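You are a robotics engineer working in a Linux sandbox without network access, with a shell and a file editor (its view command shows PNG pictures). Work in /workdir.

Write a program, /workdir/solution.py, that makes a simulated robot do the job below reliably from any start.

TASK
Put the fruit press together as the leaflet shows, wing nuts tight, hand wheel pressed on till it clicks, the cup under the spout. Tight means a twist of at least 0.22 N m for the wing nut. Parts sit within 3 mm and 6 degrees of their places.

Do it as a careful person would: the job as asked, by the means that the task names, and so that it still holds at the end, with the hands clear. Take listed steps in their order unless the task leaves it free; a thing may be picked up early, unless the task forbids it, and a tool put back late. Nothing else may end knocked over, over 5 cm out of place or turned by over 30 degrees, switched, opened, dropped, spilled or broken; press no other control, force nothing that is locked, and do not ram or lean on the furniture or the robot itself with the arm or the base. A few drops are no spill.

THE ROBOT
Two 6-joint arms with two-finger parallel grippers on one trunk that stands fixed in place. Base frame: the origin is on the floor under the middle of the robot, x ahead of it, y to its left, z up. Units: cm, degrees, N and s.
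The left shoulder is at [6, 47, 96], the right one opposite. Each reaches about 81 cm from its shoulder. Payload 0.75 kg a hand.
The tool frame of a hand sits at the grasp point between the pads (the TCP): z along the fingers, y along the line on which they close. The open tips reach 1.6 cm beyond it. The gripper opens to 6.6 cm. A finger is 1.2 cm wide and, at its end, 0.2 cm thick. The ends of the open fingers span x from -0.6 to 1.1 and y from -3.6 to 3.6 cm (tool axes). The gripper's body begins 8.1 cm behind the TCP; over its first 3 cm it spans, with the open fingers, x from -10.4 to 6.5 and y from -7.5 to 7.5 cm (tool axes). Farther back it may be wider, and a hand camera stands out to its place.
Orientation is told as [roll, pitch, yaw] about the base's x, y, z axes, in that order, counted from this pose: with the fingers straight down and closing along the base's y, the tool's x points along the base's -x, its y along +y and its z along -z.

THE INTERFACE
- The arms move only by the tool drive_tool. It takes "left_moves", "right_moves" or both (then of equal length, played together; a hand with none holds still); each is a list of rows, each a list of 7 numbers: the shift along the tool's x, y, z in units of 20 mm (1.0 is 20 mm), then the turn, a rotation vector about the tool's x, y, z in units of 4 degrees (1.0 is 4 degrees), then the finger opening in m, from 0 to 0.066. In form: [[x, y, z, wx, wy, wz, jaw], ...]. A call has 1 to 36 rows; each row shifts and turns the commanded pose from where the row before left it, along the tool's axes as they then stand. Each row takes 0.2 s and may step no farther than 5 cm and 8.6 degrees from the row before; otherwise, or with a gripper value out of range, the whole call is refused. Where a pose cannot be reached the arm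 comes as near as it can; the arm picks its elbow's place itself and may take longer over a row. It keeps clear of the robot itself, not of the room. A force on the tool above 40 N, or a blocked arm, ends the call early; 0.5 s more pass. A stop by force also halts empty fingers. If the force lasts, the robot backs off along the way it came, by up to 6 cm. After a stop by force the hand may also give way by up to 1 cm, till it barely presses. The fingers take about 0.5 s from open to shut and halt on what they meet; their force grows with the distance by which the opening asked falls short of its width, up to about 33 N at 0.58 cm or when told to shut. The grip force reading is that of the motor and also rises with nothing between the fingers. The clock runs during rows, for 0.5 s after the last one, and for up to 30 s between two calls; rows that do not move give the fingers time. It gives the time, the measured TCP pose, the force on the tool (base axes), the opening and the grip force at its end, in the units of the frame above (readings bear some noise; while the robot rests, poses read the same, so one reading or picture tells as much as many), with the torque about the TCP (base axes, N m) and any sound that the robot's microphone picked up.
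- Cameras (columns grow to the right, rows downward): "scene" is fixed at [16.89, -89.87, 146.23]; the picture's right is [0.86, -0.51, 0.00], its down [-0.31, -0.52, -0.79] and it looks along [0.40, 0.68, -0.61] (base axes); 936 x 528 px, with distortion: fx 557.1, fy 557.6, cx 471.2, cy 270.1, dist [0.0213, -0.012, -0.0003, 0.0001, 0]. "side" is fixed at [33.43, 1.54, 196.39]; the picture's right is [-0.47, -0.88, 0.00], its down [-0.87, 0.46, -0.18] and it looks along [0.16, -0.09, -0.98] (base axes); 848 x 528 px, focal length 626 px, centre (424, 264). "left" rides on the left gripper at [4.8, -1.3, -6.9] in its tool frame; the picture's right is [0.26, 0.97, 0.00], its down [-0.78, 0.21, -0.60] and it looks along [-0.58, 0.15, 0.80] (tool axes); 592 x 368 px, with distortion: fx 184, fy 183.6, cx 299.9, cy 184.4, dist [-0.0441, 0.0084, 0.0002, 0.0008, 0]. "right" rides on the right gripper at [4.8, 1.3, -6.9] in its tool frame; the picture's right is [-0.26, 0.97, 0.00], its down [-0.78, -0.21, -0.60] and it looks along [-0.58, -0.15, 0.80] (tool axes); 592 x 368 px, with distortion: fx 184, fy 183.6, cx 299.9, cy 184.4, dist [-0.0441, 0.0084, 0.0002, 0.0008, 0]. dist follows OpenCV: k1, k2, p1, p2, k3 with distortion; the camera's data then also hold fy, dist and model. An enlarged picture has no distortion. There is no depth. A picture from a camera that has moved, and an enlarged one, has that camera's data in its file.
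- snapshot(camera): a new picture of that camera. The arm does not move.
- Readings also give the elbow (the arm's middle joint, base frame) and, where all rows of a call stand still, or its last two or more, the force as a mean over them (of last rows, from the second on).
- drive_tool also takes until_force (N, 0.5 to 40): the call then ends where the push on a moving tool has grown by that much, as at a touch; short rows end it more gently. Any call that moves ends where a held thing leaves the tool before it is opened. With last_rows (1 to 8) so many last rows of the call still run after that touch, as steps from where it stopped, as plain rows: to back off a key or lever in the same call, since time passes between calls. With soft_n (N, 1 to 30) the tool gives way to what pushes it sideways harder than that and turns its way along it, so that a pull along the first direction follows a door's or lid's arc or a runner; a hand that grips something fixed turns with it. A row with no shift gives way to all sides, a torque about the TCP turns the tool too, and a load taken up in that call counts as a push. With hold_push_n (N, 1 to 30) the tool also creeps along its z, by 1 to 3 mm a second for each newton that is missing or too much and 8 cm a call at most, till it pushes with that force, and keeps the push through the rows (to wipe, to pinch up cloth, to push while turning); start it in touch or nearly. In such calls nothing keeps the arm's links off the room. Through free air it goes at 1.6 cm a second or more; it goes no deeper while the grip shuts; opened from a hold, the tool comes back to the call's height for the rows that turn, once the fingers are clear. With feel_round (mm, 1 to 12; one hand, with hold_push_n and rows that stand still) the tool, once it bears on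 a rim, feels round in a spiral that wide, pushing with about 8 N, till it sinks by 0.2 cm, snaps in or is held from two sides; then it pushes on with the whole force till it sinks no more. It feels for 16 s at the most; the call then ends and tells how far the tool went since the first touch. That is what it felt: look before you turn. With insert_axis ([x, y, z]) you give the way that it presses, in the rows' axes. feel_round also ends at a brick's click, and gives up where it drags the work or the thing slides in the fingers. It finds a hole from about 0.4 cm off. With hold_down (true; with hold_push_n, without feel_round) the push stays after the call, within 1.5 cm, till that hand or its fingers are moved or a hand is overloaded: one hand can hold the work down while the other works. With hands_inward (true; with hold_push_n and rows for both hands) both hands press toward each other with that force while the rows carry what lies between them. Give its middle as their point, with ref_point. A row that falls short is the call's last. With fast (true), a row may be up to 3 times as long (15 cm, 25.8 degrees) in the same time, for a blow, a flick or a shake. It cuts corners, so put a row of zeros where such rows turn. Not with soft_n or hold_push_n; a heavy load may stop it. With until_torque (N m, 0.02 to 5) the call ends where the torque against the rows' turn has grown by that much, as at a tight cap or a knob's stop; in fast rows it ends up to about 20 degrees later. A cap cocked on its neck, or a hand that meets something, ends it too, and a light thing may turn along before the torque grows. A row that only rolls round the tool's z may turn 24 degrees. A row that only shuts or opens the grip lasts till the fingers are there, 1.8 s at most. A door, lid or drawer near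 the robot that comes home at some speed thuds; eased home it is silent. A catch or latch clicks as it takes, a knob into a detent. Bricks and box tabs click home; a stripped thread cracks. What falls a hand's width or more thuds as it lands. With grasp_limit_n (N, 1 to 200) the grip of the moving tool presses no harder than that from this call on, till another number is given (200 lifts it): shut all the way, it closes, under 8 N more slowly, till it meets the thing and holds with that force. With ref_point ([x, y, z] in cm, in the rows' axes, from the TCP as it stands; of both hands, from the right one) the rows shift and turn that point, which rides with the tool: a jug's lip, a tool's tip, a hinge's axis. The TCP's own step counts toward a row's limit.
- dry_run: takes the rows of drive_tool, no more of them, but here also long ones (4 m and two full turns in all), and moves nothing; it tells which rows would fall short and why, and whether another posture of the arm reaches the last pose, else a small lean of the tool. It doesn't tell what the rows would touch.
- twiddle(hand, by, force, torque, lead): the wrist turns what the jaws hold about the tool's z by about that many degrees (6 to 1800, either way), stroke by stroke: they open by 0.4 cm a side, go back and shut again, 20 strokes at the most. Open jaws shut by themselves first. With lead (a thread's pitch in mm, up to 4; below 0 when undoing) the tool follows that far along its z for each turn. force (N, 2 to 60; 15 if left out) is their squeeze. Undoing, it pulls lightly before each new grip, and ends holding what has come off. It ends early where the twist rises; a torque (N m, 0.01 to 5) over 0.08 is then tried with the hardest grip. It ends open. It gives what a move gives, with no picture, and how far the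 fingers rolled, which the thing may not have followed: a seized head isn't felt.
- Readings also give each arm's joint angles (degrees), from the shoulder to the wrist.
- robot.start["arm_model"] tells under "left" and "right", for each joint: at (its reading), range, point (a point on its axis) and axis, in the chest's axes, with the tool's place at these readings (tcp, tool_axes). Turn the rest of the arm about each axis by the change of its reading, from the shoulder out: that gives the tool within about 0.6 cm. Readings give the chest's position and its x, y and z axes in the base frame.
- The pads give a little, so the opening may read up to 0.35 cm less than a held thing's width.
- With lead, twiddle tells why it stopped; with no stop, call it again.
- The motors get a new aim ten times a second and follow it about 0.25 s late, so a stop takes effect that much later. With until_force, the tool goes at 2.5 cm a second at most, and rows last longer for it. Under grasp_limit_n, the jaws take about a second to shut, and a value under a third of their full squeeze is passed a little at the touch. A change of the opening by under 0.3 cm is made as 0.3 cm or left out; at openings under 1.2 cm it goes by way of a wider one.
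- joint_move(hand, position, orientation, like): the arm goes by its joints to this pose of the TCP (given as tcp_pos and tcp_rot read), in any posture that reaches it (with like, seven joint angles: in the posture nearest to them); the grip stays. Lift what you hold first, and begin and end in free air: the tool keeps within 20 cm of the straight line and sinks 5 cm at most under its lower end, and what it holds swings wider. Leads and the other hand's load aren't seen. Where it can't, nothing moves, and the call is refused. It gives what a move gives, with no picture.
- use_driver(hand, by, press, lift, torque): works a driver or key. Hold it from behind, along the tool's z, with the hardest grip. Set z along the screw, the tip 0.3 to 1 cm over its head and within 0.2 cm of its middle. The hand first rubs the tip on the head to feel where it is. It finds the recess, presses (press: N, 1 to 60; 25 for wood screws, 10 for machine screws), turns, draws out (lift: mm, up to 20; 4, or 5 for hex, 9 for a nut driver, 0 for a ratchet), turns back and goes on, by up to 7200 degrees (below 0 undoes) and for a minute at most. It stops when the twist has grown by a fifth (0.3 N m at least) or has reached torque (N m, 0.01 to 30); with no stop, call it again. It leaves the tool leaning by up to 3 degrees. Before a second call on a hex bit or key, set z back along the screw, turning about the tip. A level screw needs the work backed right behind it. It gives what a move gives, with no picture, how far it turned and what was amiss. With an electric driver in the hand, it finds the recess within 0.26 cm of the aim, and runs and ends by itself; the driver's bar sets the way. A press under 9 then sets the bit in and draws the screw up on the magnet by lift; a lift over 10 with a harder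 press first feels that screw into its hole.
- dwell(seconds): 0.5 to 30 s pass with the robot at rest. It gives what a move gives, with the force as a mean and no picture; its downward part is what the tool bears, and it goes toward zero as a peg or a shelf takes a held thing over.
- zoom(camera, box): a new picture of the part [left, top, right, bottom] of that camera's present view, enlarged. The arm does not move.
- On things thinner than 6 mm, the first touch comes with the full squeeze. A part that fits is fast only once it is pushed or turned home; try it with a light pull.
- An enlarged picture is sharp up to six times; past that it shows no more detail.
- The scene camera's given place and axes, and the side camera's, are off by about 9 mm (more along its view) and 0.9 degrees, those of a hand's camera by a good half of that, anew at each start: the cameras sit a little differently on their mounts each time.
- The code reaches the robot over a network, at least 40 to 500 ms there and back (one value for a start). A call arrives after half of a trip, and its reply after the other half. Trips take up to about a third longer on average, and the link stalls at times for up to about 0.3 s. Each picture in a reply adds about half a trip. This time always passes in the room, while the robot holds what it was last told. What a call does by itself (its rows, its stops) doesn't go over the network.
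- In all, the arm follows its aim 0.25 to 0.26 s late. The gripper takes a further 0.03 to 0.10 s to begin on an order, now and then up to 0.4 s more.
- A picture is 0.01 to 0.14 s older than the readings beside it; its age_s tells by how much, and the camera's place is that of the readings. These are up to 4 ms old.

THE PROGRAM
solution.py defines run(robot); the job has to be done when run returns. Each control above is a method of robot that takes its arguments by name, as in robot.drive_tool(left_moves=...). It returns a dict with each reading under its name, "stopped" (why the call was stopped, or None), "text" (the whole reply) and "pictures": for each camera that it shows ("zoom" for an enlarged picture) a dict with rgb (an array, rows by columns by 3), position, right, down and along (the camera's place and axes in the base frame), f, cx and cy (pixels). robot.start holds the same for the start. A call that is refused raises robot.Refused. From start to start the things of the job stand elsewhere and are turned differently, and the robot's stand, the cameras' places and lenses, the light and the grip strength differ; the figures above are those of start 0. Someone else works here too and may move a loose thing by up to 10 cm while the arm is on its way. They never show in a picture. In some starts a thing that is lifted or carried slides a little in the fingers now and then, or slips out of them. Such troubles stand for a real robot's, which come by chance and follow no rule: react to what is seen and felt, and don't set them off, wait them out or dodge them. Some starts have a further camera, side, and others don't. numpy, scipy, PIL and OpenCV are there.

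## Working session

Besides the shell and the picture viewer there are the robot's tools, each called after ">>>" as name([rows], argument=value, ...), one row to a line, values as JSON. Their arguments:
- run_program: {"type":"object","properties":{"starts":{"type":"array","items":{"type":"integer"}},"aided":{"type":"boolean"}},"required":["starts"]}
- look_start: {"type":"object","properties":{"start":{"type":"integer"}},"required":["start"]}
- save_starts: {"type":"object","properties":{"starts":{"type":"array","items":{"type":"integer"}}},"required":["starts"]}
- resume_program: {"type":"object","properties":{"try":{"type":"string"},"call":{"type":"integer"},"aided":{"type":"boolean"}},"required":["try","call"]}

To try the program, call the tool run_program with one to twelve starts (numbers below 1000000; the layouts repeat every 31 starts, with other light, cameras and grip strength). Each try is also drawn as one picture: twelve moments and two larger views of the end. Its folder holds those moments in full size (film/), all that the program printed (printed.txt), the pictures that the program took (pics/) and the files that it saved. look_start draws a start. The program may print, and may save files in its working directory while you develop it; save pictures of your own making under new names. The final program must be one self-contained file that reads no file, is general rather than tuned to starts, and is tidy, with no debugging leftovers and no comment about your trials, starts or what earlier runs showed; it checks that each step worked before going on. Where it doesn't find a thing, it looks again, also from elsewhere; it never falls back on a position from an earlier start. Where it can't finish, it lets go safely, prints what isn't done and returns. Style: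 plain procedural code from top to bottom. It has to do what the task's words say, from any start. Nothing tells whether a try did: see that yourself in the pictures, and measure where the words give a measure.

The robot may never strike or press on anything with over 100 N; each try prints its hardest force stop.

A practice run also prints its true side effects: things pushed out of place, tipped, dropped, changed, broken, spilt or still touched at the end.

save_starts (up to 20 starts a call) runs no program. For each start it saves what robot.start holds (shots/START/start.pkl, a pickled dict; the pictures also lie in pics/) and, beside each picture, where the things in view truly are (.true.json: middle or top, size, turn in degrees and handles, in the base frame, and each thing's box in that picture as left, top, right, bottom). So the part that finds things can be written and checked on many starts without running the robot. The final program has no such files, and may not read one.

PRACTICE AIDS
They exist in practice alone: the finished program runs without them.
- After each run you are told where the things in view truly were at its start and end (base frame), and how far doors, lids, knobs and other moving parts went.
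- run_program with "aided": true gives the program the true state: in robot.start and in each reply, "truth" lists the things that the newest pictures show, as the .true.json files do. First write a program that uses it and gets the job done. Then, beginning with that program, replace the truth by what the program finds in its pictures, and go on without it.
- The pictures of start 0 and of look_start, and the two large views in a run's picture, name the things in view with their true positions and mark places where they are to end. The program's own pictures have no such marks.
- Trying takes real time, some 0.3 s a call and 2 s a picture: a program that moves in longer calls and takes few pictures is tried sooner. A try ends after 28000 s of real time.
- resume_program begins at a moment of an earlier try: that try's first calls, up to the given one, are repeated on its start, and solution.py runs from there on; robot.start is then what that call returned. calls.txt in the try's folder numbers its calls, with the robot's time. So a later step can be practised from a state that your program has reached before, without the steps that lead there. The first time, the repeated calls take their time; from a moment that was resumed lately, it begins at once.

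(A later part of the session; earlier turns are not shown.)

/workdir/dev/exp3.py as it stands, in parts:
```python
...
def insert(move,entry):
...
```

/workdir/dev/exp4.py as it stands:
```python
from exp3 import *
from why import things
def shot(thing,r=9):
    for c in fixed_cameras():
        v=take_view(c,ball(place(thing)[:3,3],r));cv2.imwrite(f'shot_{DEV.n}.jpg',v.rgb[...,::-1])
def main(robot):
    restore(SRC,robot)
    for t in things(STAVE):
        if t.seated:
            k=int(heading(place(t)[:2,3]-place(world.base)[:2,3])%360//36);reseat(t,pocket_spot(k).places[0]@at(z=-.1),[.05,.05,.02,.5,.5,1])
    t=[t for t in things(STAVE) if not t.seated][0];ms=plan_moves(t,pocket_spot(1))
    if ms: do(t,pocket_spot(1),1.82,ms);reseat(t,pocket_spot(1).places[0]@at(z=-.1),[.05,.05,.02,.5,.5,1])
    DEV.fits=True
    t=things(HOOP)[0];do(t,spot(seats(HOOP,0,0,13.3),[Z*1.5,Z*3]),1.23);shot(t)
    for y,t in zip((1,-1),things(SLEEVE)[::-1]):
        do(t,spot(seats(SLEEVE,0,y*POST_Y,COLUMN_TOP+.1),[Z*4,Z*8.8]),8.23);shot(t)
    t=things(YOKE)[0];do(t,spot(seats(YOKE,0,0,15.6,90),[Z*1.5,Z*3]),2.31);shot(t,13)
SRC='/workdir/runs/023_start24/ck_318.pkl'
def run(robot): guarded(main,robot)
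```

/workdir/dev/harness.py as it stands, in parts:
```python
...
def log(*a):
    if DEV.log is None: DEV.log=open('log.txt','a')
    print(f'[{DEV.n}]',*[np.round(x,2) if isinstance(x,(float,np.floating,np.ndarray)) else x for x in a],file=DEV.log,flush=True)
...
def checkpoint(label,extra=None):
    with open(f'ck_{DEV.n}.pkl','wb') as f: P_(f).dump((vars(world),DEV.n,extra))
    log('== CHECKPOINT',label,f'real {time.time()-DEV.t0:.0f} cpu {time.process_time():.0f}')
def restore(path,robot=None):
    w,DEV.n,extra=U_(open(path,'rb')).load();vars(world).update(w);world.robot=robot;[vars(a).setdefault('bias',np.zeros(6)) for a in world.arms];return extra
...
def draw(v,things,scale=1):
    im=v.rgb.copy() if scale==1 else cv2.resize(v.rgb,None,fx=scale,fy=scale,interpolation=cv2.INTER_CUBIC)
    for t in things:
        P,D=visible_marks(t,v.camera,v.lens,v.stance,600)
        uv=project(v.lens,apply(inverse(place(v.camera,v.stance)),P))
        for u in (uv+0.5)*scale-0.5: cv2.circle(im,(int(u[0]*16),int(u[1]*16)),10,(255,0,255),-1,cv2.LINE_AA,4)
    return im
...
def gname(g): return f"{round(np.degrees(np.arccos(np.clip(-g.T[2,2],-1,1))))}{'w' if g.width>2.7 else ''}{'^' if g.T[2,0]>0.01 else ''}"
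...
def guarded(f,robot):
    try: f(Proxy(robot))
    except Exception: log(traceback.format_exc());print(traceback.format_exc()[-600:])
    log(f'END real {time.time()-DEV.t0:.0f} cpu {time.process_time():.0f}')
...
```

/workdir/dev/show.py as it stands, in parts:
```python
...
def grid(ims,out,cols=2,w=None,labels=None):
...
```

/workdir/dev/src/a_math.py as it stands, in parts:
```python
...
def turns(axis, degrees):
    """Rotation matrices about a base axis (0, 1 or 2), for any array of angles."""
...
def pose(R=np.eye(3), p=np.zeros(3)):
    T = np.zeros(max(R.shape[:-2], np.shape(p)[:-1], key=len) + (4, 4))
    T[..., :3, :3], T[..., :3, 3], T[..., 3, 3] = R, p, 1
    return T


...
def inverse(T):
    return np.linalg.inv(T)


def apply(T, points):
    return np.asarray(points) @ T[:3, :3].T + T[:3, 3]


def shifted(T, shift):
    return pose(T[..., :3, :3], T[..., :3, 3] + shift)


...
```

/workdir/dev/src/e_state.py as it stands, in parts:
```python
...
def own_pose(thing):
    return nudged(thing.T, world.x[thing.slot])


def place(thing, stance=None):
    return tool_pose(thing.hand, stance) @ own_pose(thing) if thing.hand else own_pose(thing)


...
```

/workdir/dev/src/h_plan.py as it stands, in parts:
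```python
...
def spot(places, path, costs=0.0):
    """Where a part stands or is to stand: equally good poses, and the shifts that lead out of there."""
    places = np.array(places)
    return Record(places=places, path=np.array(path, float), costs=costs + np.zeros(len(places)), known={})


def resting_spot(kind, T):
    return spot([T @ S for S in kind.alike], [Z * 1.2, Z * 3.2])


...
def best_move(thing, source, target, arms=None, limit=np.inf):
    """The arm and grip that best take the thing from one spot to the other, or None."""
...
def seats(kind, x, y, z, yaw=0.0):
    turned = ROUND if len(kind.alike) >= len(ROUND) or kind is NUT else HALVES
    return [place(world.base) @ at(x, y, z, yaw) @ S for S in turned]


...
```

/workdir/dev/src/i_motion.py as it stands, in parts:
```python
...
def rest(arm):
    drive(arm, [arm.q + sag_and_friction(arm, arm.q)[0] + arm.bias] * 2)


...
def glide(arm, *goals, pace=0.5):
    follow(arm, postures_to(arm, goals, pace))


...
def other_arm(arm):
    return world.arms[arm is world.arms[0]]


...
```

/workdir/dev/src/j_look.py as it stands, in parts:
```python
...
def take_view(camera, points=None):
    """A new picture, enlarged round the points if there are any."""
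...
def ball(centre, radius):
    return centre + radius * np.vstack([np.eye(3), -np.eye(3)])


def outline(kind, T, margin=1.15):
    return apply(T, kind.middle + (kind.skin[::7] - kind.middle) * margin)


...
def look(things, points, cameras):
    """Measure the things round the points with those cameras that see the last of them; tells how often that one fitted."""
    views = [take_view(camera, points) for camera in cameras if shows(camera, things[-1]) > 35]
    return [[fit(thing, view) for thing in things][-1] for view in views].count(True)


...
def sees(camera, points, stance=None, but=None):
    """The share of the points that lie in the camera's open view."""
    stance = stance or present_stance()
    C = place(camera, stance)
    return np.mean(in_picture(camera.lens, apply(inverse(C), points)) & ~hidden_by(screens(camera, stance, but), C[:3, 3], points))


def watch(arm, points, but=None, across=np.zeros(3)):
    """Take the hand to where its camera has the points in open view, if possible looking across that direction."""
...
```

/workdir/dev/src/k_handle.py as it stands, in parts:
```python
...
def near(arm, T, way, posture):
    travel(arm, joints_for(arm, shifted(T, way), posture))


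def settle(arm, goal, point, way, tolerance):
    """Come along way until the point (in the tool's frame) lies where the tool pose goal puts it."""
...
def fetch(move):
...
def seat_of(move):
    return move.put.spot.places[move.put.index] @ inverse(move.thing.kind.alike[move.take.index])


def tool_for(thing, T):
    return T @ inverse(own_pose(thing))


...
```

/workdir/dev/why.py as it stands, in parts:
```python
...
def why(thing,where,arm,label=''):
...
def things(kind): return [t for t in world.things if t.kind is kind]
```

View /workdir/start0/pics/000_scene.png

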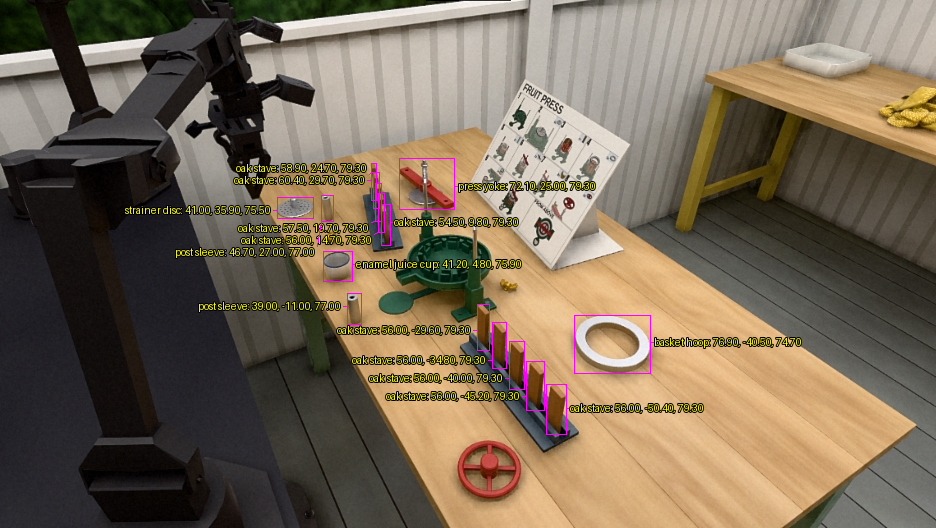

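```bash
cd /workdir; ls runs/027_start24 runs/027_start24/film | head -50; cat runs/027_start24/log.txt | tail -50; cat dev/show.py dev/why.py dev/load.py dev/dbg.py; ls pics | head -30
```

```text
runs/027_start24:
calls.txt
ck_102.pkl
ck_115.pkl
ck_133.pkl
ck_134.pkl
ck_47.pkl
ck_58.pkl
ck_74.pkl
ck_86.pkl
film
film.png
log.txt
pics
printed.txt
solution.py
views.pkl

runs/027_start24/film:
00_0s.png
01_13s.png
02_25s.png
03_65s.png
04_84s.png
05_106s.png
06_120s.png
07_142s.png
08_174s.png
09_206s.png
10_230s.png
11_268s.png
[47]   stave [50.51 30.19 74.8 ] -73 
[47]   stave [52.06 25.22 74.8 ] -73 
[47]   stave [53.6  20.26 74.79] -73 
[47]   yoke [67.79 37.61 74.01] -68 
[47]   wheel [ 34.14 -50.24  73.99] 65 
[47]   hoop [ 57.23 -22.2   74.01] -135 
[47]   strainer [37.02 45.92 74.02] -23 
[47]   cup [34.13 22.1  74.  ] -65 
[47]   nut [ 51.01 -34.2   74.82] 78 
[47]   nut [36.86 35.63 74.81] -153 
[47]   sleeve [30.13 10.49 74.03] 116 
[47]   sleeve [31.43 30.06 74.  ] 108 
[47] == CHECKPOINT surveyed real 159 cpu 66
[47] PLAN sleeve [('left', '12', 1.3, 27)]
[58] held 1.85 [ 0.11  0.02 -0.01 -0.09 -0.04  0.02]
[58] == CHECKPOINT held real 180 cpu 67
[60] far [  0.36   2.62 105.86] [0.36 0.28 0.43]
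[65] looked [-1.22 -1.57 88.06] [0.16 0.19 0.25]
[66] settled [-0.9  -0.72 85.86] [ 0.16 -0.06  0.1  -0.05  0.25  0.26]
[67] peck [ 2.47 -0.98  2.5 ]
[68] peck [ 0.2  -0.85 -0.33]
[69] peck [-0.62  0.18 -5.43]
[70] down [-0.72 -1.21  0.53] [-0.67  0.29  0.31]
[70] RESULT True
[74] left at [-0.08  9.72 11.97]
[74] == CHECKPOINT done real 225 cpu 67
[74] PLAN sleeve [('right', '12', 1.1, 4)]
[86] held 1.89 [ 0.2  -0.04 -0.23  0.23 -0.39 -0.07]
[86] == CHECKPOINT held real 249 cpu 68
[88] far [ -2.97   3.56 103.62] [0.31 0.27 0.42]
[93] looked [ 0.62 -0.99 87.95] [0.16 0.14 0.26]
[96] settled [-0.24  0.29 85.83] [-0.1  -0.27  0.09 -0.15  0.33 -0.08]
[97] peck [-0.01 -0.45 -5.04]
[98] down [-1.11  0.38  0.48] [ 0.15 -0.12  0.03]
[98] RESULT True
[102] left at [-0.05 -9.88 11.9 ]
[102] == CHECKPOINT done real 294 cpu 69
[102] PLAN yoke [('left', '42', 1.5, 1)]
[115] held 1.41 [-0.05  0.07  0.02  0.05  0.06  0.17]
[115] == CHECKPOINT held real 320 cpu 70
[117] far [ 1.04 -3.34 40.81] [1.36 1.22 1.26]
[125] looked [-1.13  1.37 29.23] [0.43 0.54 0.56]
[127] settled [-0.24  0.19 26.81] [-0.04 -0.63 -0.12 -0.06 -0.07  0.1 ]
[128] peck [ 0.47  1.69 -3.04]
[129] down [1.67 2.05 2.25] [ 0.76 -0.37 -0.04]
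[129] RESULT True
[133] left at [ 0.03 -0.07 15.66]
[133] == CHECKPOINT done real 369 cpu 70
[134] == CHECKPOINT parked real 373 cpu 71
[134] END real 373 cpu 71
import numpy as np,cv2
def grid(ims,out,cols=2,w=None,labels=None):
    if w: ims=[cv2.resize(i,(w,int(i.shape[0]*w/i.shape[1])),interpolation=cv2.INTER_AREA if w<i.shape[1] else cv2.INTER_CUBIC) for i in ims]
    H=max(i.shape[0] for i in ims);W=max(i.shape[1] for i in ims);rows=(len(ims)+cols-1)//cols
    M=np.zeros((rows*H,cols*W,3),np.uint8)
    for k,i in enumerate(ims):
        M[k//cols*H:k//cols*H+i.shape[0],k%cols*W:k%cols*W+i.shape[1]]=i
        cv2.putText(M,str(labels[k] if labels else k),(k%cols*W+4,k//cols*H+16),0,0.5,(255,0,255),1)
    cv2.imwrite(out,M[...,::-1])
from harness import *
NAMES=['fing','palm','mount','lens','fore']
def why(thing,where,arm,label=''):
    out=[]
    for g in thing.kind.grips:
        tools,Q,c=reaches(where,arm,g)
        if not np.isfinite(c.min()): continue
        s=stance_at(thing,where,arm,g)
        if s: out.append(f'{gname(g)}={s.cost:.1f}');continue
        k=c.argmin();oth=[t for t in world.things if t is not thing];sh=arm_shapes(arm,Q[k],g.opening)[:5]
        O=list(zip([t.kind.name for t in oth]+['table','wall','trunk','self'],shapes_of(oth)+room()+[(thing.kind,where.places[k])]))
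        d,n=min((clearance([a],scenery([o]),2)-(0.5 if i else 0),NAMES[i]+'/'+on) for i,a in enumerate(sh) for on,o in O)
        out.append(f'{gname(g)}:{n}{d:.1f}')
    print(label,arm.name,' '.join(out))
def things(kind): return [t for t in world.things if t.kind is kind]
import glob,os
os.environ.setdefault('OMP_NUM_THREADS','1')
def load(g,upto='z'):
    for f in sorted(glob.glob('/workdir/dev/src/*.py')):
        if os.path.basename(f)[0]<=upto: exec(compile(open(f).read(),f,'exec'),g)
from load import load
load(globals())
import pickle,time,os,sys
from show import grid
np.set_printoptions(precision=2,suppress=True,linewidth=200)
_mv=make_view
def make_view(camera,picture):
    v=_mv(camera,picture);v.rgb=picture['rgb'];return v
def draw(v,things,scale=1,crop=None):
    im=v.rgb.copy() if scale==1 else cv2.resize(v.rgb,None,fx=scale,fy=scale,interpolation=cv2.INTER_CUBIC)
    for t in things:
        P,D=visible_marks(t,v.camera,v.lens,v.stance,2000)
        uv=project(v.lens,apply(inverse(place(v.camera,v.stance)),P))
        for u in (uv+0.5)*scale-0.5: cv2.circle(im,(int(u[0]*16),int(u[1]*16)),8,(255,0,255),-1,cv2.LINE_AA,4)
    return im
def survey_views(s,run='015'):
    o,t=pickle.load(open(f'/workdir/runs/{run}_start{s}/survey.pkl','rb'))
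    set_up(Record(start=pickle.load(open(f'/workdir/shots/{s}/start.pkl','rb'))))
    V=[]
    for c,r,p in o:
        for a in world.arms: a.q,a.opening=read_joints(a,r),r[a.name+'_finger_gap']
        V.append(make_view(next(k for k in world.cameras if k.name==c),p))
    return V,t
```

```bash
cd /workdir; ls -la pics runs/00[1-6]*/pics | head -80; ls /tmp/*.png /tmp/*.jpg 2>/dev/null | head -40
```

```text
pics:
total 8
drwxr-xr-x 2 agent agent 4096 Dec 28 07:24 .
drwxr-xr-x 7 agent agent 4096 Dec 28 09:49 ..

runs/001_start0/pics:
total 11944
drwxr-xr-x 2 agent agent   4096 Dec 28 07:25 .
drwxr-xr-x 4 agent agent   4096 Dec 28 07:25 ..
-rw-r--r-- 1 agent agent    272 Jan  1  1970 000_left.json
-rw-r--r-- 1 agent agent 312748 Jan  1  1970 000_left.png
-rw-r--r-- 1 agent agent    274 Jan  1  1970 000_right.json
-rw-r--r-- 1 agent agent 313001 Jan  1  1970 000_right.png
-rw-r--r-- 1 agent agent    273 Jan  1  1970 000_scene.json
-rw-r--r-- 1 agent agent 765152 Jan  1  1970 000_scene.png
-rw-r--r-- 1 agent agent    194 Jan  1  1970 000_side.json
-rw-r--r-- 1 agent agent 632686 Jan  1  1970 000_side.png
-rw-r--r-- 1 agent agent    195 Jan  1  1970 001_zoom.json
-rw-r--r-- 1 agent agent 627256 Jan  1  1970 001_zoom.png
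-rw-r--r-- 1 agent agent    197 Jan  1  1970 002_zoom.json
-rw-r--r-- 1 agent agent 614532 Jan  1  1970 002_zoom.png
-rw-r--r-- 1 agent agent    195 Jan  1  1970 003_zoom.json
-rw-r--r-- 1 agent agent 604825 Jan  1  1970 003_zoom.png
-rw-r--r-- 1 agent agent    196 Jan  1  1970 004_zoom.json
-rw-r--r-- 1 agent agent 610472 Jan  1  1970 004_zoom.png
-rw-r--r-- 1 agent agent    195 Jan  1  1970 005_zoom.json
-rw-r--r-- 1 agent agent 618036 Jan  1  1970 005_zoom.png
-rw-r--r-- 1 agent agent    196 Jan  1  1970 006_zoom.json
-rw-r--r-- 1 agent agent 787810 Jan  1  1970 006_zoom.png
-rw-r--r-- 1 agent agent    195 Jan  1  1970 007_zoom.json
-rw-r--r-- 1 agent agent 556372 Jan  1  1970 007_zoom.png
-rw-r--r-- 1 agent agent    196 Jan  1  1970 008_zoom.json
-rw-r--r-- 1 agent agent 745442 Jan  1  1970 008_zoom.png
-rw-r--r-- 1 agent agent    196 Jan  1  1970 009_zoom.json
-rw-r--r-- 1 agent agent 692249 Jan  1  1970 009_zoom.png
-rw-r--r-- 1 agent agent    196 Jan  1  1970 010_zoom.json
-rw-r--r-- 1 agent agent 498021 Jan  1  1970 010_zoom.png
-rw-r--r-- 1 agent agent    196 Jan  1  1970 011_zoom.json
-rw-r--r-- 1 agent agent 484194 Jan  1  1970 011_zoom.png
-rw-r--r-- 1 agent agent    197 Jan  1  1970 012_zoom.json
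-rw-r--r-- 1 agent agent 493618 Jan  1  1970 012_zoom.png
-rw-r--r-- 1 agent agent    197 Jan  1  1970 013_zoom.json
-rw-r--r-- 1 agent agent 677002 Jan  1  1970 013_zoom.png
-rw-r--r-- 1 agent agent    198 Jan  1  1970 014_zoom.json
-rw-r--r-- 1 agent agent 665106 Jan  1  1970 014_zoom.png
-rw-r--r-- 1 agent agent    196 Jan  1  1970 015_zoom.json
-rw-r--r-- 1 agent agent 705162 Jan  1  1970 015_zoom.png
-rw-r--r-- 1 agent agent    197 Jan  1  1970 016_zoom.json
-rw-r--r-- 1 agent agent 691903 Jan  1  1970 016_zoom.png

runs/004_start0/pics:
total 2328
drwxr-xr-x 2 agent agent   4096 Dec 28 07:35 .
drwxr-xr-x 4 agent agent   4096 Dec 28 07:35 ..
-rw-r--r-- 1 agent agent    272 Jan  1  1970 000_left.json
-rw-r--r-- 1 agent agent 312748 Jan  1  1970 000_left.png
-rw-r--r-- 1 agent agent    274 Jan  1  1970 000_right.json
-rw-r--r-- 1 agent agent 313001 Jan  1  1970 000_right.png
-rw-r--r-- 1 agent agent    273 Jan  1  1970 000_scene.json
-rw-r--r-- 1 agent agent 765152 Jan  1  1970 000_scene.png
-rw-r--r-- 1 agent agent    194 Jan  1  1970 000_side.json
-rw-r--r-- 1 agent agent 632686 Jan  1  1970 000_side.png
-rw-r--r-- 1 agent agent    274 Jan  1  1970 037_right.json
-rw-r--r-- 1 agent agent 320235 Jan  1  1970 037_right.png

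runs/005_start0/pics:
total 2008
drwxr-xr-x 2 agent agent   4096 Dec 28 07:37 .
drwxr-xr-x 4 agent agent   4096 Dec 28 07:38 ..
-rw-r--r-- 1 agent agent    272 Jan  1  1970 000_left.json
-rw-r--r-- 1 agent agent 312748 Jan  1  1970 000_left.png
-rw-r--r-- 1 agent agent    274 Jan  1  1970 000_right.json
-rw-r--r-- 1 agent agent 313001 Jan  1  1970 000_right.png
-rw-r--r-- 1 agent agent    273 Jan  1  1970 000_scene.json
-rw-r--r-- 1 agent agent 765152 Jan  1  1970 000_scene.png
-rw-r--r-- 1 agent agent    194 Jan  1  1970 000_side.json
-rw-r--r-- 1 agent agent 632686 Jan  1  1970 000_side.png

runs/006_start0/pics:
total 20084
/tmp/a.png
/tmp/b.png
/tmp/m.png
/tmp/o0.png
/tmp/o1.png
/tmp/o2.png
```

```bash
cd /workdir; python3 - <<'E'
import sys;sys.path.insert(0,'dev')
from show import grid
import cv2,glob
F=sorted(glob.glob('runs/001_start0/pics/*zoom.png'))
grid([cv2.imread(f)[...,::-1] for f in F],'/tmp/m.png',cols=4,w=400,labels=[f[-12:-9] for f in F])
E
```

```text
(no output)
```

View /tmp/m.png

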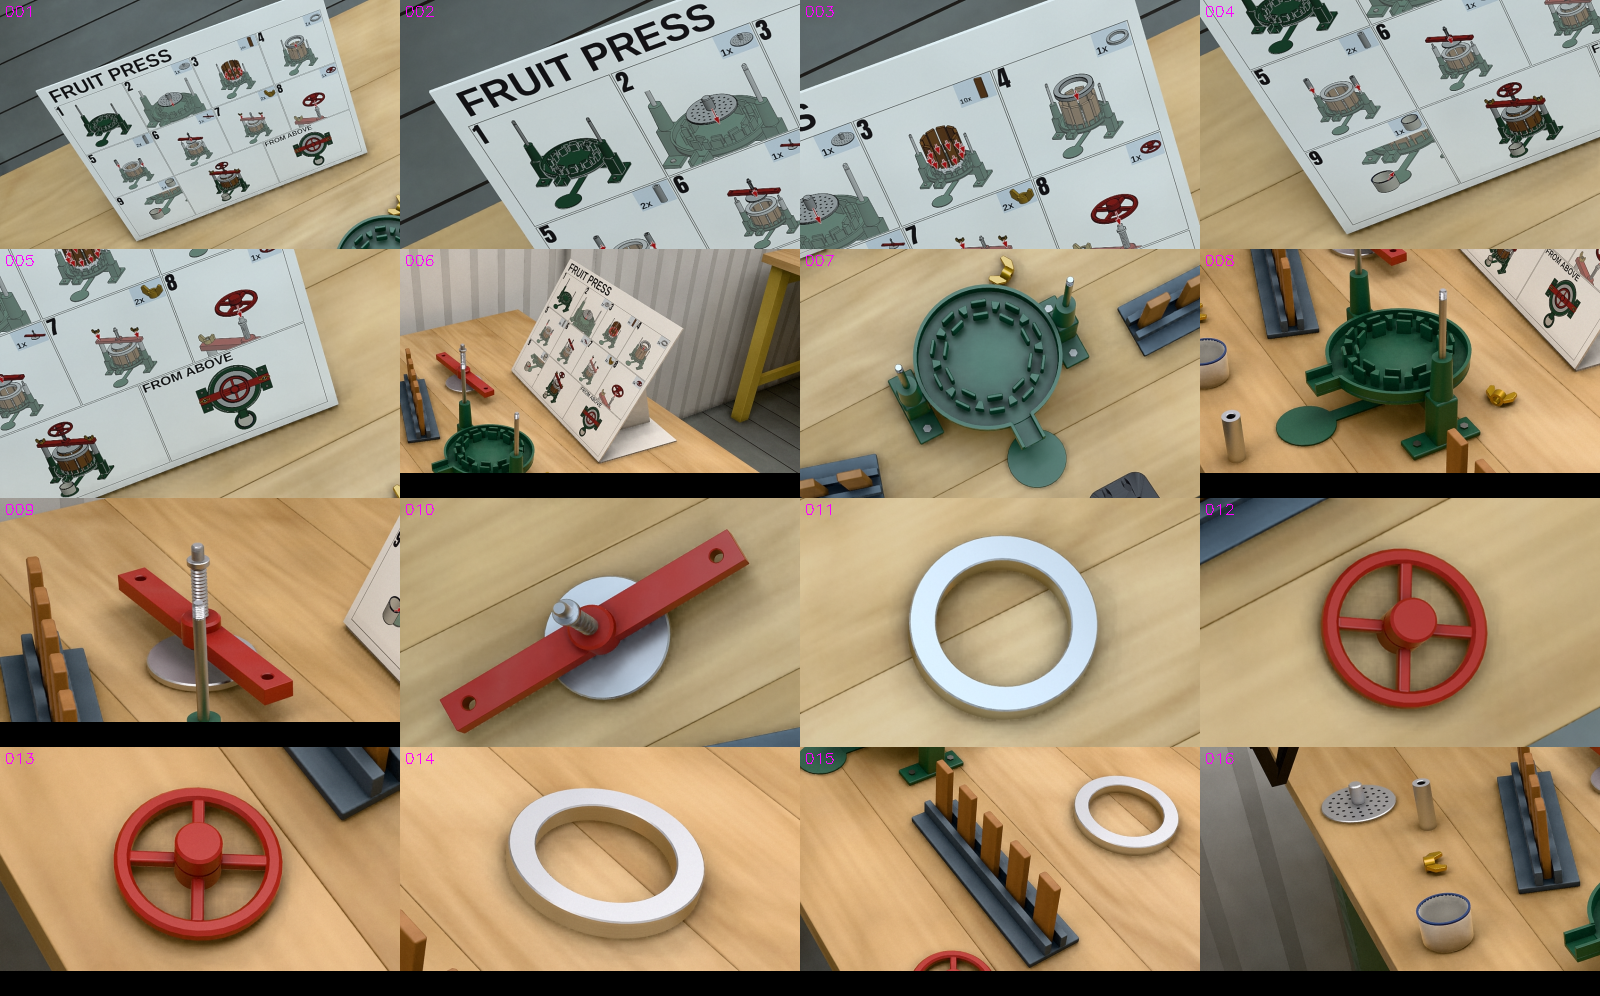

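```bash
cd /workdir; cat > dev/exp7.py <<'E'
from exp4 import *
from show import grid
def shots(p,r=3,cams=None,th=()):
    ims=[]
    for c in cams or world.cameras:
        if sees(c,ball(p,1.5))>0.1:
            v=take_view(c,ball(p,r));ims.append(draw(v,th) if th else v.rgb)
    if ims: grid(ims,f'shot_{DEV.n}.jpg',cols=2,w=700)
def main(robot):
    restore('/workdir/runs/027_start24/ck_134.pkl',robot);DEV.fits=True
    t=max(things(NUT),key=lambda t:place(t)[1,3])
    tg=spot(seats(NUT,0,POST_Y,POST_TOP-.3),[Z*1.2,Z*3])
    src=resting_spot(NUT,place(t))
    for a in world.arms: why(t,src,a,'src');why(t,tg,a,'tg')
    m=best_move(t,src,tg);log(m.arm.name,gname(m.grip),m.cost,m.take.q,m.put.q)
    fetch(m);log('held',m.arm.opening,gap(inverse(m.thing.kind.alike[m.take.index]@m.grip.T),own_pose(t)))
    shots(place(t)[:3,3],3,[m.arm.camera],[t])
    checkpoint('held',m)
from why import why
def run(robot): guarded(main,robot)
E
cat > solution.py <<'E'
import sys; sys.path.insert(0,'/workdir/dev')
from exp7 import run
E
cd dev; python3 - <<'E'
from exp7 import *
restore('/workdir/runs/027_start24/ck_134.pkl')
for t,y in zip(sorted(things(NUT),key=lambda t:-place(t)[1,3]),(1,-1)):
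    tg=spot(seats(NUT,0,y*POST_Y,POST_TOP-.3),[Z*1.2,Z*3]);src=resting_spot(NUT,place(t))
    for a in world.arms: why(t,src,a,'src');why(t,tg,a,'tg')
E
```

```text
src right 
tg right 50w=1.3 50w^=1.7 58w=0.6 58w^=1.3 66w=1.0 66w^=1.2 74w=1.2 74w^=1.2 82w=0.7 82w^=1.4 90w=0.9 90w^=2.3
src left 24w:mount/table-2.9 24w^:lens/table-2.0 33w:mount/table-3.0 33w^:fing/strainer-0.6 42w:mount/table-1.8 42w^=2.7 50w=3.2 50w^=2.7 58w=3.0 58w^=3.2 66w=3.1 66w^=4.4 74w=3.1 74w^=3.0 82w=2.6 82w^=1.9 90w=2.3 90w^=1.3
tg left 24w=0.2 24w^=1.0 33w=0.3 33w^=0.9 42w=0.2 42w^=0.9 50w=0.8 50w^=0.9 58w=1.1 58w^=0.9 66w=1.1 66w^=0.9 74w=0.4 74w^=1.0 82w=0.1 82w^=1.1 90w=0.1 90w^=1.6
src right 66w=1.9 66w^=3.3 74w=1.7 74w^=3.1 82w=1.4 82w^=2.8 90w=1.2 90w^=2.5
tg right 24w=0.2 24w^=1.0 33w=0.2 33w^=0.9 42w=0.2 42w^=0.9 50w=0.8 50w^=0.9 58w=1.1 58w^=0.9 66w=1.0 66w^=1.0 74w=0.3 74w^=1.0 82w=0.1 82w^=1.1 90w=0.1 90w^=1.2
src left 
tg left 50w:palm/yoke-0.7 50w^=1.7 58w=0.6 58w^=1.3 66w=1.0 66w^=1.2 74w=1.4 74w^=1.2 82w=0.7 82w^=1.3 90w=0.9 90w^=2.2
```

>>> resume_program(try="027_start24", call=134, aided=true)

```text
start 24: the program ran to its end; ended at 289 s after 12 calls; force stops 0; side effects: fp nut0 is still touched; picture: runs/028_start24/film.png
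truly, at the start (base frame, cm): oak stave middle [46.8, 39.7, 79.3], turned -73.0 degrees; oak stave middle [48.3, 34.7, 79.3], turned -73.0 degrees; oak stave middle [49.9, 29.7, 79.3], turned -73.0 degrees; oak stave middle [51.4, 24.8, 79.3], turned -73.0 degrees; oak stave middle [52.9, 19.8, 79.3], turned -73.0 degrees; oak stave middle [42.9, -15.0, 79.3], turned -92.0 degrees; oak stave middle [42.7, -20.1, 79.3], turned -92.0 degrees; oak stave middle [42.5, -25.3, 79.3], turned -92.0 degrees; oak stave middle [42.3, -30.5, 79.3], turned -92.0 degrees; oak stave middle [42.1, -35.7, 79.3], turned -92.0 degrees; post sleeve middle [30.8, 30.0, 77.0], turned 165.0 degrees; post sleeve middle [29.5, 10.4, 77.0], turned -160.0 degrees; strainer disc middle [36.3, 45.8, 75.5], turned 2.0 degrees; basket hoop middle [56.7, -22.2, 74.7], turned -113.0 degrees; press yoke middle [67.0, 37.6, 79.3], turned -68.0 degrees; enamel juice cup middle [33.4, 22.0, 75.9], turned 28.0 degrees
truly, at the end (base frame, cm): oak stave middle [46.8, 39.7, 79.3], turned -73.0 degrees; oak stave middle [48.3, 34.7, 79.3], turned -73.0 degrees; oak stave middle [49.9, 29.7, 79.3], turned -73.0 degrees; oak stave middle [51.4, 24.8, 79.3], turned -73.0 degrees; oak stave middle [52.9, 19.8, 79.3], turned -73.0 degrees; oak stave middle [42.9, -15.0, 79.3], turned -92.0 degrees; oak stave middle [42.7, -20.1, 79.3], turned -92.0 degrees; oak stave middle [42.5, -25.3, 79.3], turned -92.0 degrees; oak stave middle [42.3, -30.5, 79.3], turned -92.0 degrees; oak stave middle [42.1, -35.7, 79.3], turned -92.0 degrees; post sleeve middle [50.0, 9.7, 88.8], turned 111.0 degrees; post sleeve middle [50.0, -9.8, 88.8], turned 177.0 degrees; strainer disc middle [36.3, 45.8, 75.5], turned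 2.0 degrees; basket hoop middle [56.7, -22.2, 74.7], turned -113.0 degrees; press yoke middle [50.0, 0.1, 94.9], turned -90.0 degrees; enamel juice cup middle [33.4, 22.0, 75.9], turned 28.0 degrees
src right 
tg right 50w=1.3 50w^=1.7 58w=0.6 58w^=1.3 66w=1.0 66w^=1.2 74w=1.2 74w^=1.2 82w=0.7 82w^=1.4 90w=0.9 90w^=2.3
src left 24w:mount/table-2.9 24w^:lens/table-2.0 33w:mount/table-3.0 33w^:fing/strainer-0.6 42w:mount/table-1.8 42w^=2.7 50w=3.2 50w^=2.7 58w=3.0 58w^=3.2 66w=3.1 66w^=4.4 74w=3.1 74w^=3.0 82w=2.6 82w^=1.9 90w=2.3 90w^=1.3
tg left 24w=0.2 24w^=1.0 33w=0.3 33w^=0.9 42w=0.2 42w^=0.9 50w=0.8 50w^=0.9 58w=1.1 58w^=0.9 66w=1.1 66w^=0.9 74w=0.4 74w^=1.0 82w=0.1 82w^=1.1 90w=0.1 90w^=1.6
```

```bash
cd /workdir; ls runs | tail -3; ls runs/028_start24 runs/028_start24/ov; cat runs/028_start24/log.txt; cat solution.py
```

```text
027_start24
027_start3
028_start24
runs/028_start24:
calls.txt
ck_146.pkl
film
film.png
log.txt
ov
pics
printed.txt
shot_146.jpg
solution.py

runs/028_start24/ov:
137.jpg
139.jpg
145.jpg
[134] left 90w 4.46 [ -17.95   21.39  128.29   -0.     30.32 -135.11] [-38.39  27.85 115.67   4.85 -53.69  -2.89]
[137]   fit left f524 fingers 73 q1.00 s1.1 [-0.01  0.01 -0.01  0.02  0.   -0.  ]
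[137]   fit left f524 nut 115 q0.55 s0.9 [ 0.09  0.03  0.03  0.02 -0.15  0.14]
[139]   fit left f564 fingers 70 q1.00 s0.6 [-0.    0.   -0.01  0.01 -0.   -0.  ]
[139]   fit left f564 nut 114 q0.47 s1.8 [-0.09  0.01  0.01  0.06  0.17  0.01]
[145]   fit left f600 fingers 68 q0.92 s0.9 [ 0.   -0.   -0.    0.    0.01  0.01]
[145]   fit left f600 nut 116 q0.65 s2.7 [ 0.07 -0.04  0.39 -0.06 -0.35  0.52]
[145] held 3.48 [ 0.11 -0.04 -0.37  0.28  0.33 -0.51]
[146] == CHECKPOINT held real 270 cpu 2
[146] END real 270 cpu 2
import sys; sys.path.insert(0,'/workdir/dev')
from exp7 import run
```

```bash
cd /workdir; python3 - <<'E'
import sys;sys.path.insert(0,'dev')
from show import grid
import cv2,glob
F=sorted(glob.glob('runs/028_start24/ov/*.jpg'))+[sorted(glob.glob('runs/028_start24/pics/*zoom.png'))[-1]]
grid([cv2.imread(f)[...,::-1] for f in F],'/tmp/m.png',cols=2,w=700)
E
```

```text
(no output)
```

View /tmp/m.png

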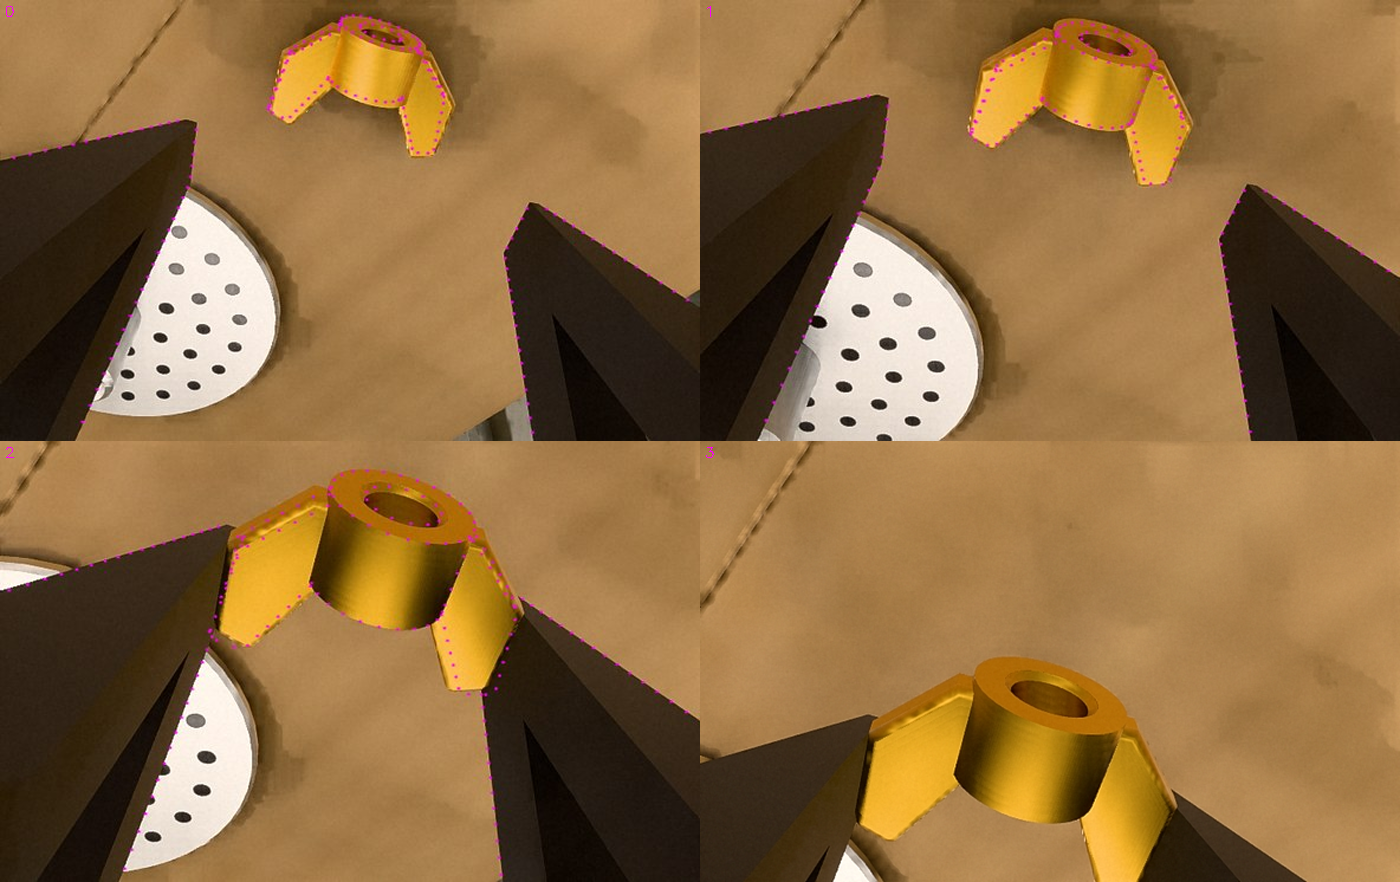

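```bash
cd /workdir; cat > dev/exp8.py <<'E'
from exp7 import *
def main(robot):
    m=restore('/workdir/runs/028_start24/ck_146.pkl',robot);DEV.fits=True
    arm,t=m.arm,m.thing;o=other_arm(arm);yoke=things(YOKE)[0]
    top=apply(place(world.base),[0,POST_Y,POST_TOP])
    V=[]
    # close look with the other arm
    T=pose(turns(2,100)@turns(1,180-60)@turns(2,0),top+[-7,-5,3.5])
    pts=ball(top+[0,0,0.5],1.5)
    if watch(o,pts,across=Z):
        v=take_view(o.camera,ball(top,9));fit(world.base,v);fit(yoke,v)
        v=take_view(o.camera,ball(top,1.5));V.append(v);cv2.imwrite('post.png',v.rgb[...,::-1])
    rel=inverse(place(world.base))@seat_of(m);seat=lambda up=0: shifted(place(world.base)@rel,Z*up)
    err=lambda: apply(inverse(seat()),place(t)[:3,3])*10
    foot=lambda: own_pose(t)[:3,3]
    entry=.3
    near(arm,tool_for(t,seat()),Z*(entry+1.5),m.put.q)
    pts=lambda: np.vstack([outline(t.kind,place(t)),ball(seat(entry)[:3,3],4)])
    look([world.base,yoke,t],pts(),[arm.camera]);log('far',err(),sig(t,place(t)[:3,3]))
    glide(arm,tool_for(t,seat(entry+1.5)));settle(arm,tool_for(t,seat(entry+.6)),foot(),Z*.8,.3);rest(arm)
    look([world.base,yoke,t],pts(),world.cameras);log('looked',err(),sig(t,place(t)[:3,3]))
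    settle(arm,tool_for(t,seat(entry+.4)),foot(),Z*.8,.15);log('settled',err(),arm.bias)
    for c in world.cameras: V.append(take_view(c,ball(top+[0,0,1],2.5)))
    grid([v.rgb for v in V],'views.jpg',cols=2,w=700)
    with open('views.pkl','wb') as f: P_(f).dump((vars(world),DEV.n,V))
    checkpoint('over',m)
def run(robot): guarded(main,robot)
E
sed -i 's/exp7/exp8/' solution.py
```

```text
(no output)
```

>>> resume_program(try="028_start24", call=146, aided=true)

```text
start 24: the program ran to its end; ended at 320 s after 19 calls; force stops 0; side effects: fp nut0 is still touched; picture: runs/029_start24/film.png
truly, at the start (base frame, cm): oak stave middle [46.8, 39.7, 79.3], turned -73.0 degrees; oak stave middle [48.3, 34.7, 79.3], turned -73.0 degrees; oak stave middle [49.9, 29.7, 79.3], turned -73.0 degrees; oak stave middle [51.4, 24.8, 79.3], turned -73.0 degrees; oak stave middle [52.9, 19.8, 79.3], turned -73.0 degrees; oak stave middle [42.9, -15.0, 79.3], turned -92.0 degrees; oak stave middle [42.7, -20.1, 79.3], turned -92.0 degrees; oak stave middle [42.5, -25.3, 79.3], turned -92.0 degrees; oak stave middle [42.3, -30.5, 79.3], turned -92.0 degrees; oak stave middle [42.1, -35.7, 79.3], turned -92.0 degrees; post sleeve middle [30.8, 30.0, 77.0], turned 165.0 degrees; post sleeve middle [29.5, 10.4, 77.0], turned -160.0 degrees; strainer disc middle [36.3, 45.8, 75.5], turned 2.0 degrees; basket hoop middle [56.7, -22.2, 74.7], turned -113.0 degrees; press yoke middle [67.0, 37.6, 79.3], turned -68.0 degrees; enamel juice cup middle [33.4, 22.0, 75.9], turned 28.0 degrees
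truly, at the end (base frame, cm): oak stave middle [46.8, 39.7, 79.3], turned -73.0 degrees; oak stave middle [48.3, 34.7, 79.3], turned -73.0 degrees; oak stave middle [49.9, 29.7, 79.3], turned -73.0 degrees; oak stave middle [51.4, 24.8, 79.3], turned -73.0 degrees; oak stave middle [52.9, 19.8, 79.3], turned -73.0 degrees; oak stave middle [42.9, -15.0, 79.3], turned -92.0 degrees; oak stave middle [42.7, -20.1, 79.3], turned -92.0 degrees; oak stave middle [42.5, -25.3, 79.3], turned -92.0 degrees; oak stave middle [42.3, -30.5, 79.3], turned -92.0 degrees; oak stave middle [42.1, -35.7, 79.3], turned -92.0 degrees; post sleeve middle [50.0, 9.7, 88.8], turned 111.0 degrees; post sleeve middle [50.0, -9.8, 88.8], turned 177.0 degrees; strainer disc middle [36.3, 45.8, 75.5], turned 2.0 degrees; basket hoop middle [56.7, -22.2, 74.7], turned -113.0 degrees; press yoke middle [50.0, 0.1, 94.9], turned -90.0 degrees; enamel juice cup middle [33.4, 22.0, 75.9], turned 28.0 degrees
```

```bash
cd /workdir; cat runs/029_start24/log.txt; ls runs/029_start24
```

```text
[149]   fit right f297 base 142 q0.54 s0.4 [-0.03  0.07  0.03  0.14  0.05 -0.  ]
[149]   fit right f297 yoke 271 q0.82 s4.4 [-0.16  0.02  0.12 -0.23  0.21  0.64]
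[153]   fit left f328 base 15 q0.57 s1.3 [-0.07 -0.11  0.06 -0.04 -0.11 -0.25]
[153]   fit left f328 yoke 232 q0.72 s1.4 [-0.08 -0.04  0.1   0.03 -0.3  -0.25]
[153]   fit left f328 nut 117 q0.70 s0.4 [-0.    0.   -0.   -0.02  0.1  -0.18]
[153] far [ 0.78 -1.87 28.62] [0.33 0.31 0.29]
[160]   fit scene f3504 base 57 q0.82 s0.5 [-0.  0.  0. -0. -0.  0.]
[160]   fit scene f3504 yoke 350 q0.85 s2.6 [ 0.03  0.04 -0.02 -0.06  0.07  0.03]
[160]   fit scene f3504 nut 111 q0.42 s2.8 [ 0.09  0.04 -0.04 -0.03  0.27  0.41]
[160]   fit right f855 base 21 q0.81 s0.8 [-0.01  0.   -0.02 -0.02 -0.01  0.02]
[160]   fit right f855 yoke 92 q0.97 s1.8 [-0.03  0.01  0.01  0.05  0.    0.07]
[160]   fit right f855 nut 60 q0.57 s5.0 [ 0.18 -0.07  0.15  0.12  0.44  0.13]
[160]   fit left f313 yoke 350 q0.66 s3.7 [ 0.04  0.02  0.07 -0.31  0.16  0.13]
[160]   fit left f313 nut 118 q0.63 s0.4 [-0.    0.   -0.   -0.08  0.03 -0.02]
[160]   fit side f4108 base 54 q0.64 s0.7 [ 0.    0.01  0.01  0.01 -0.    0.  ]
[160]   fit side f4108 yoke 117 q0.97 s2.2 [-0.    0.03 -0.   -0.01  0.02 -0.01]
[160]   fit side f4108 nut 112 q0.34 s1.2 [ 0.01 -0.01  0.01  0.04  0.03 -0.04]
[160] looked [ 0.97 -2.28  9.4 ] [0.14 0.15 0.16]
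[161] settled [1.27 0.22 7.61] [ 0.02  0.08  0.13  0.57 -0.08 -0.18]
[165] == CHECKPOINT over real 72 cpu 5
[165] END real 72 cpu 5
calls.txt
ck_165.pkl
film
film.png
log.txt
ov
pics
post.png
printed.txt
solution.py
views.jpg
views.pkl
```

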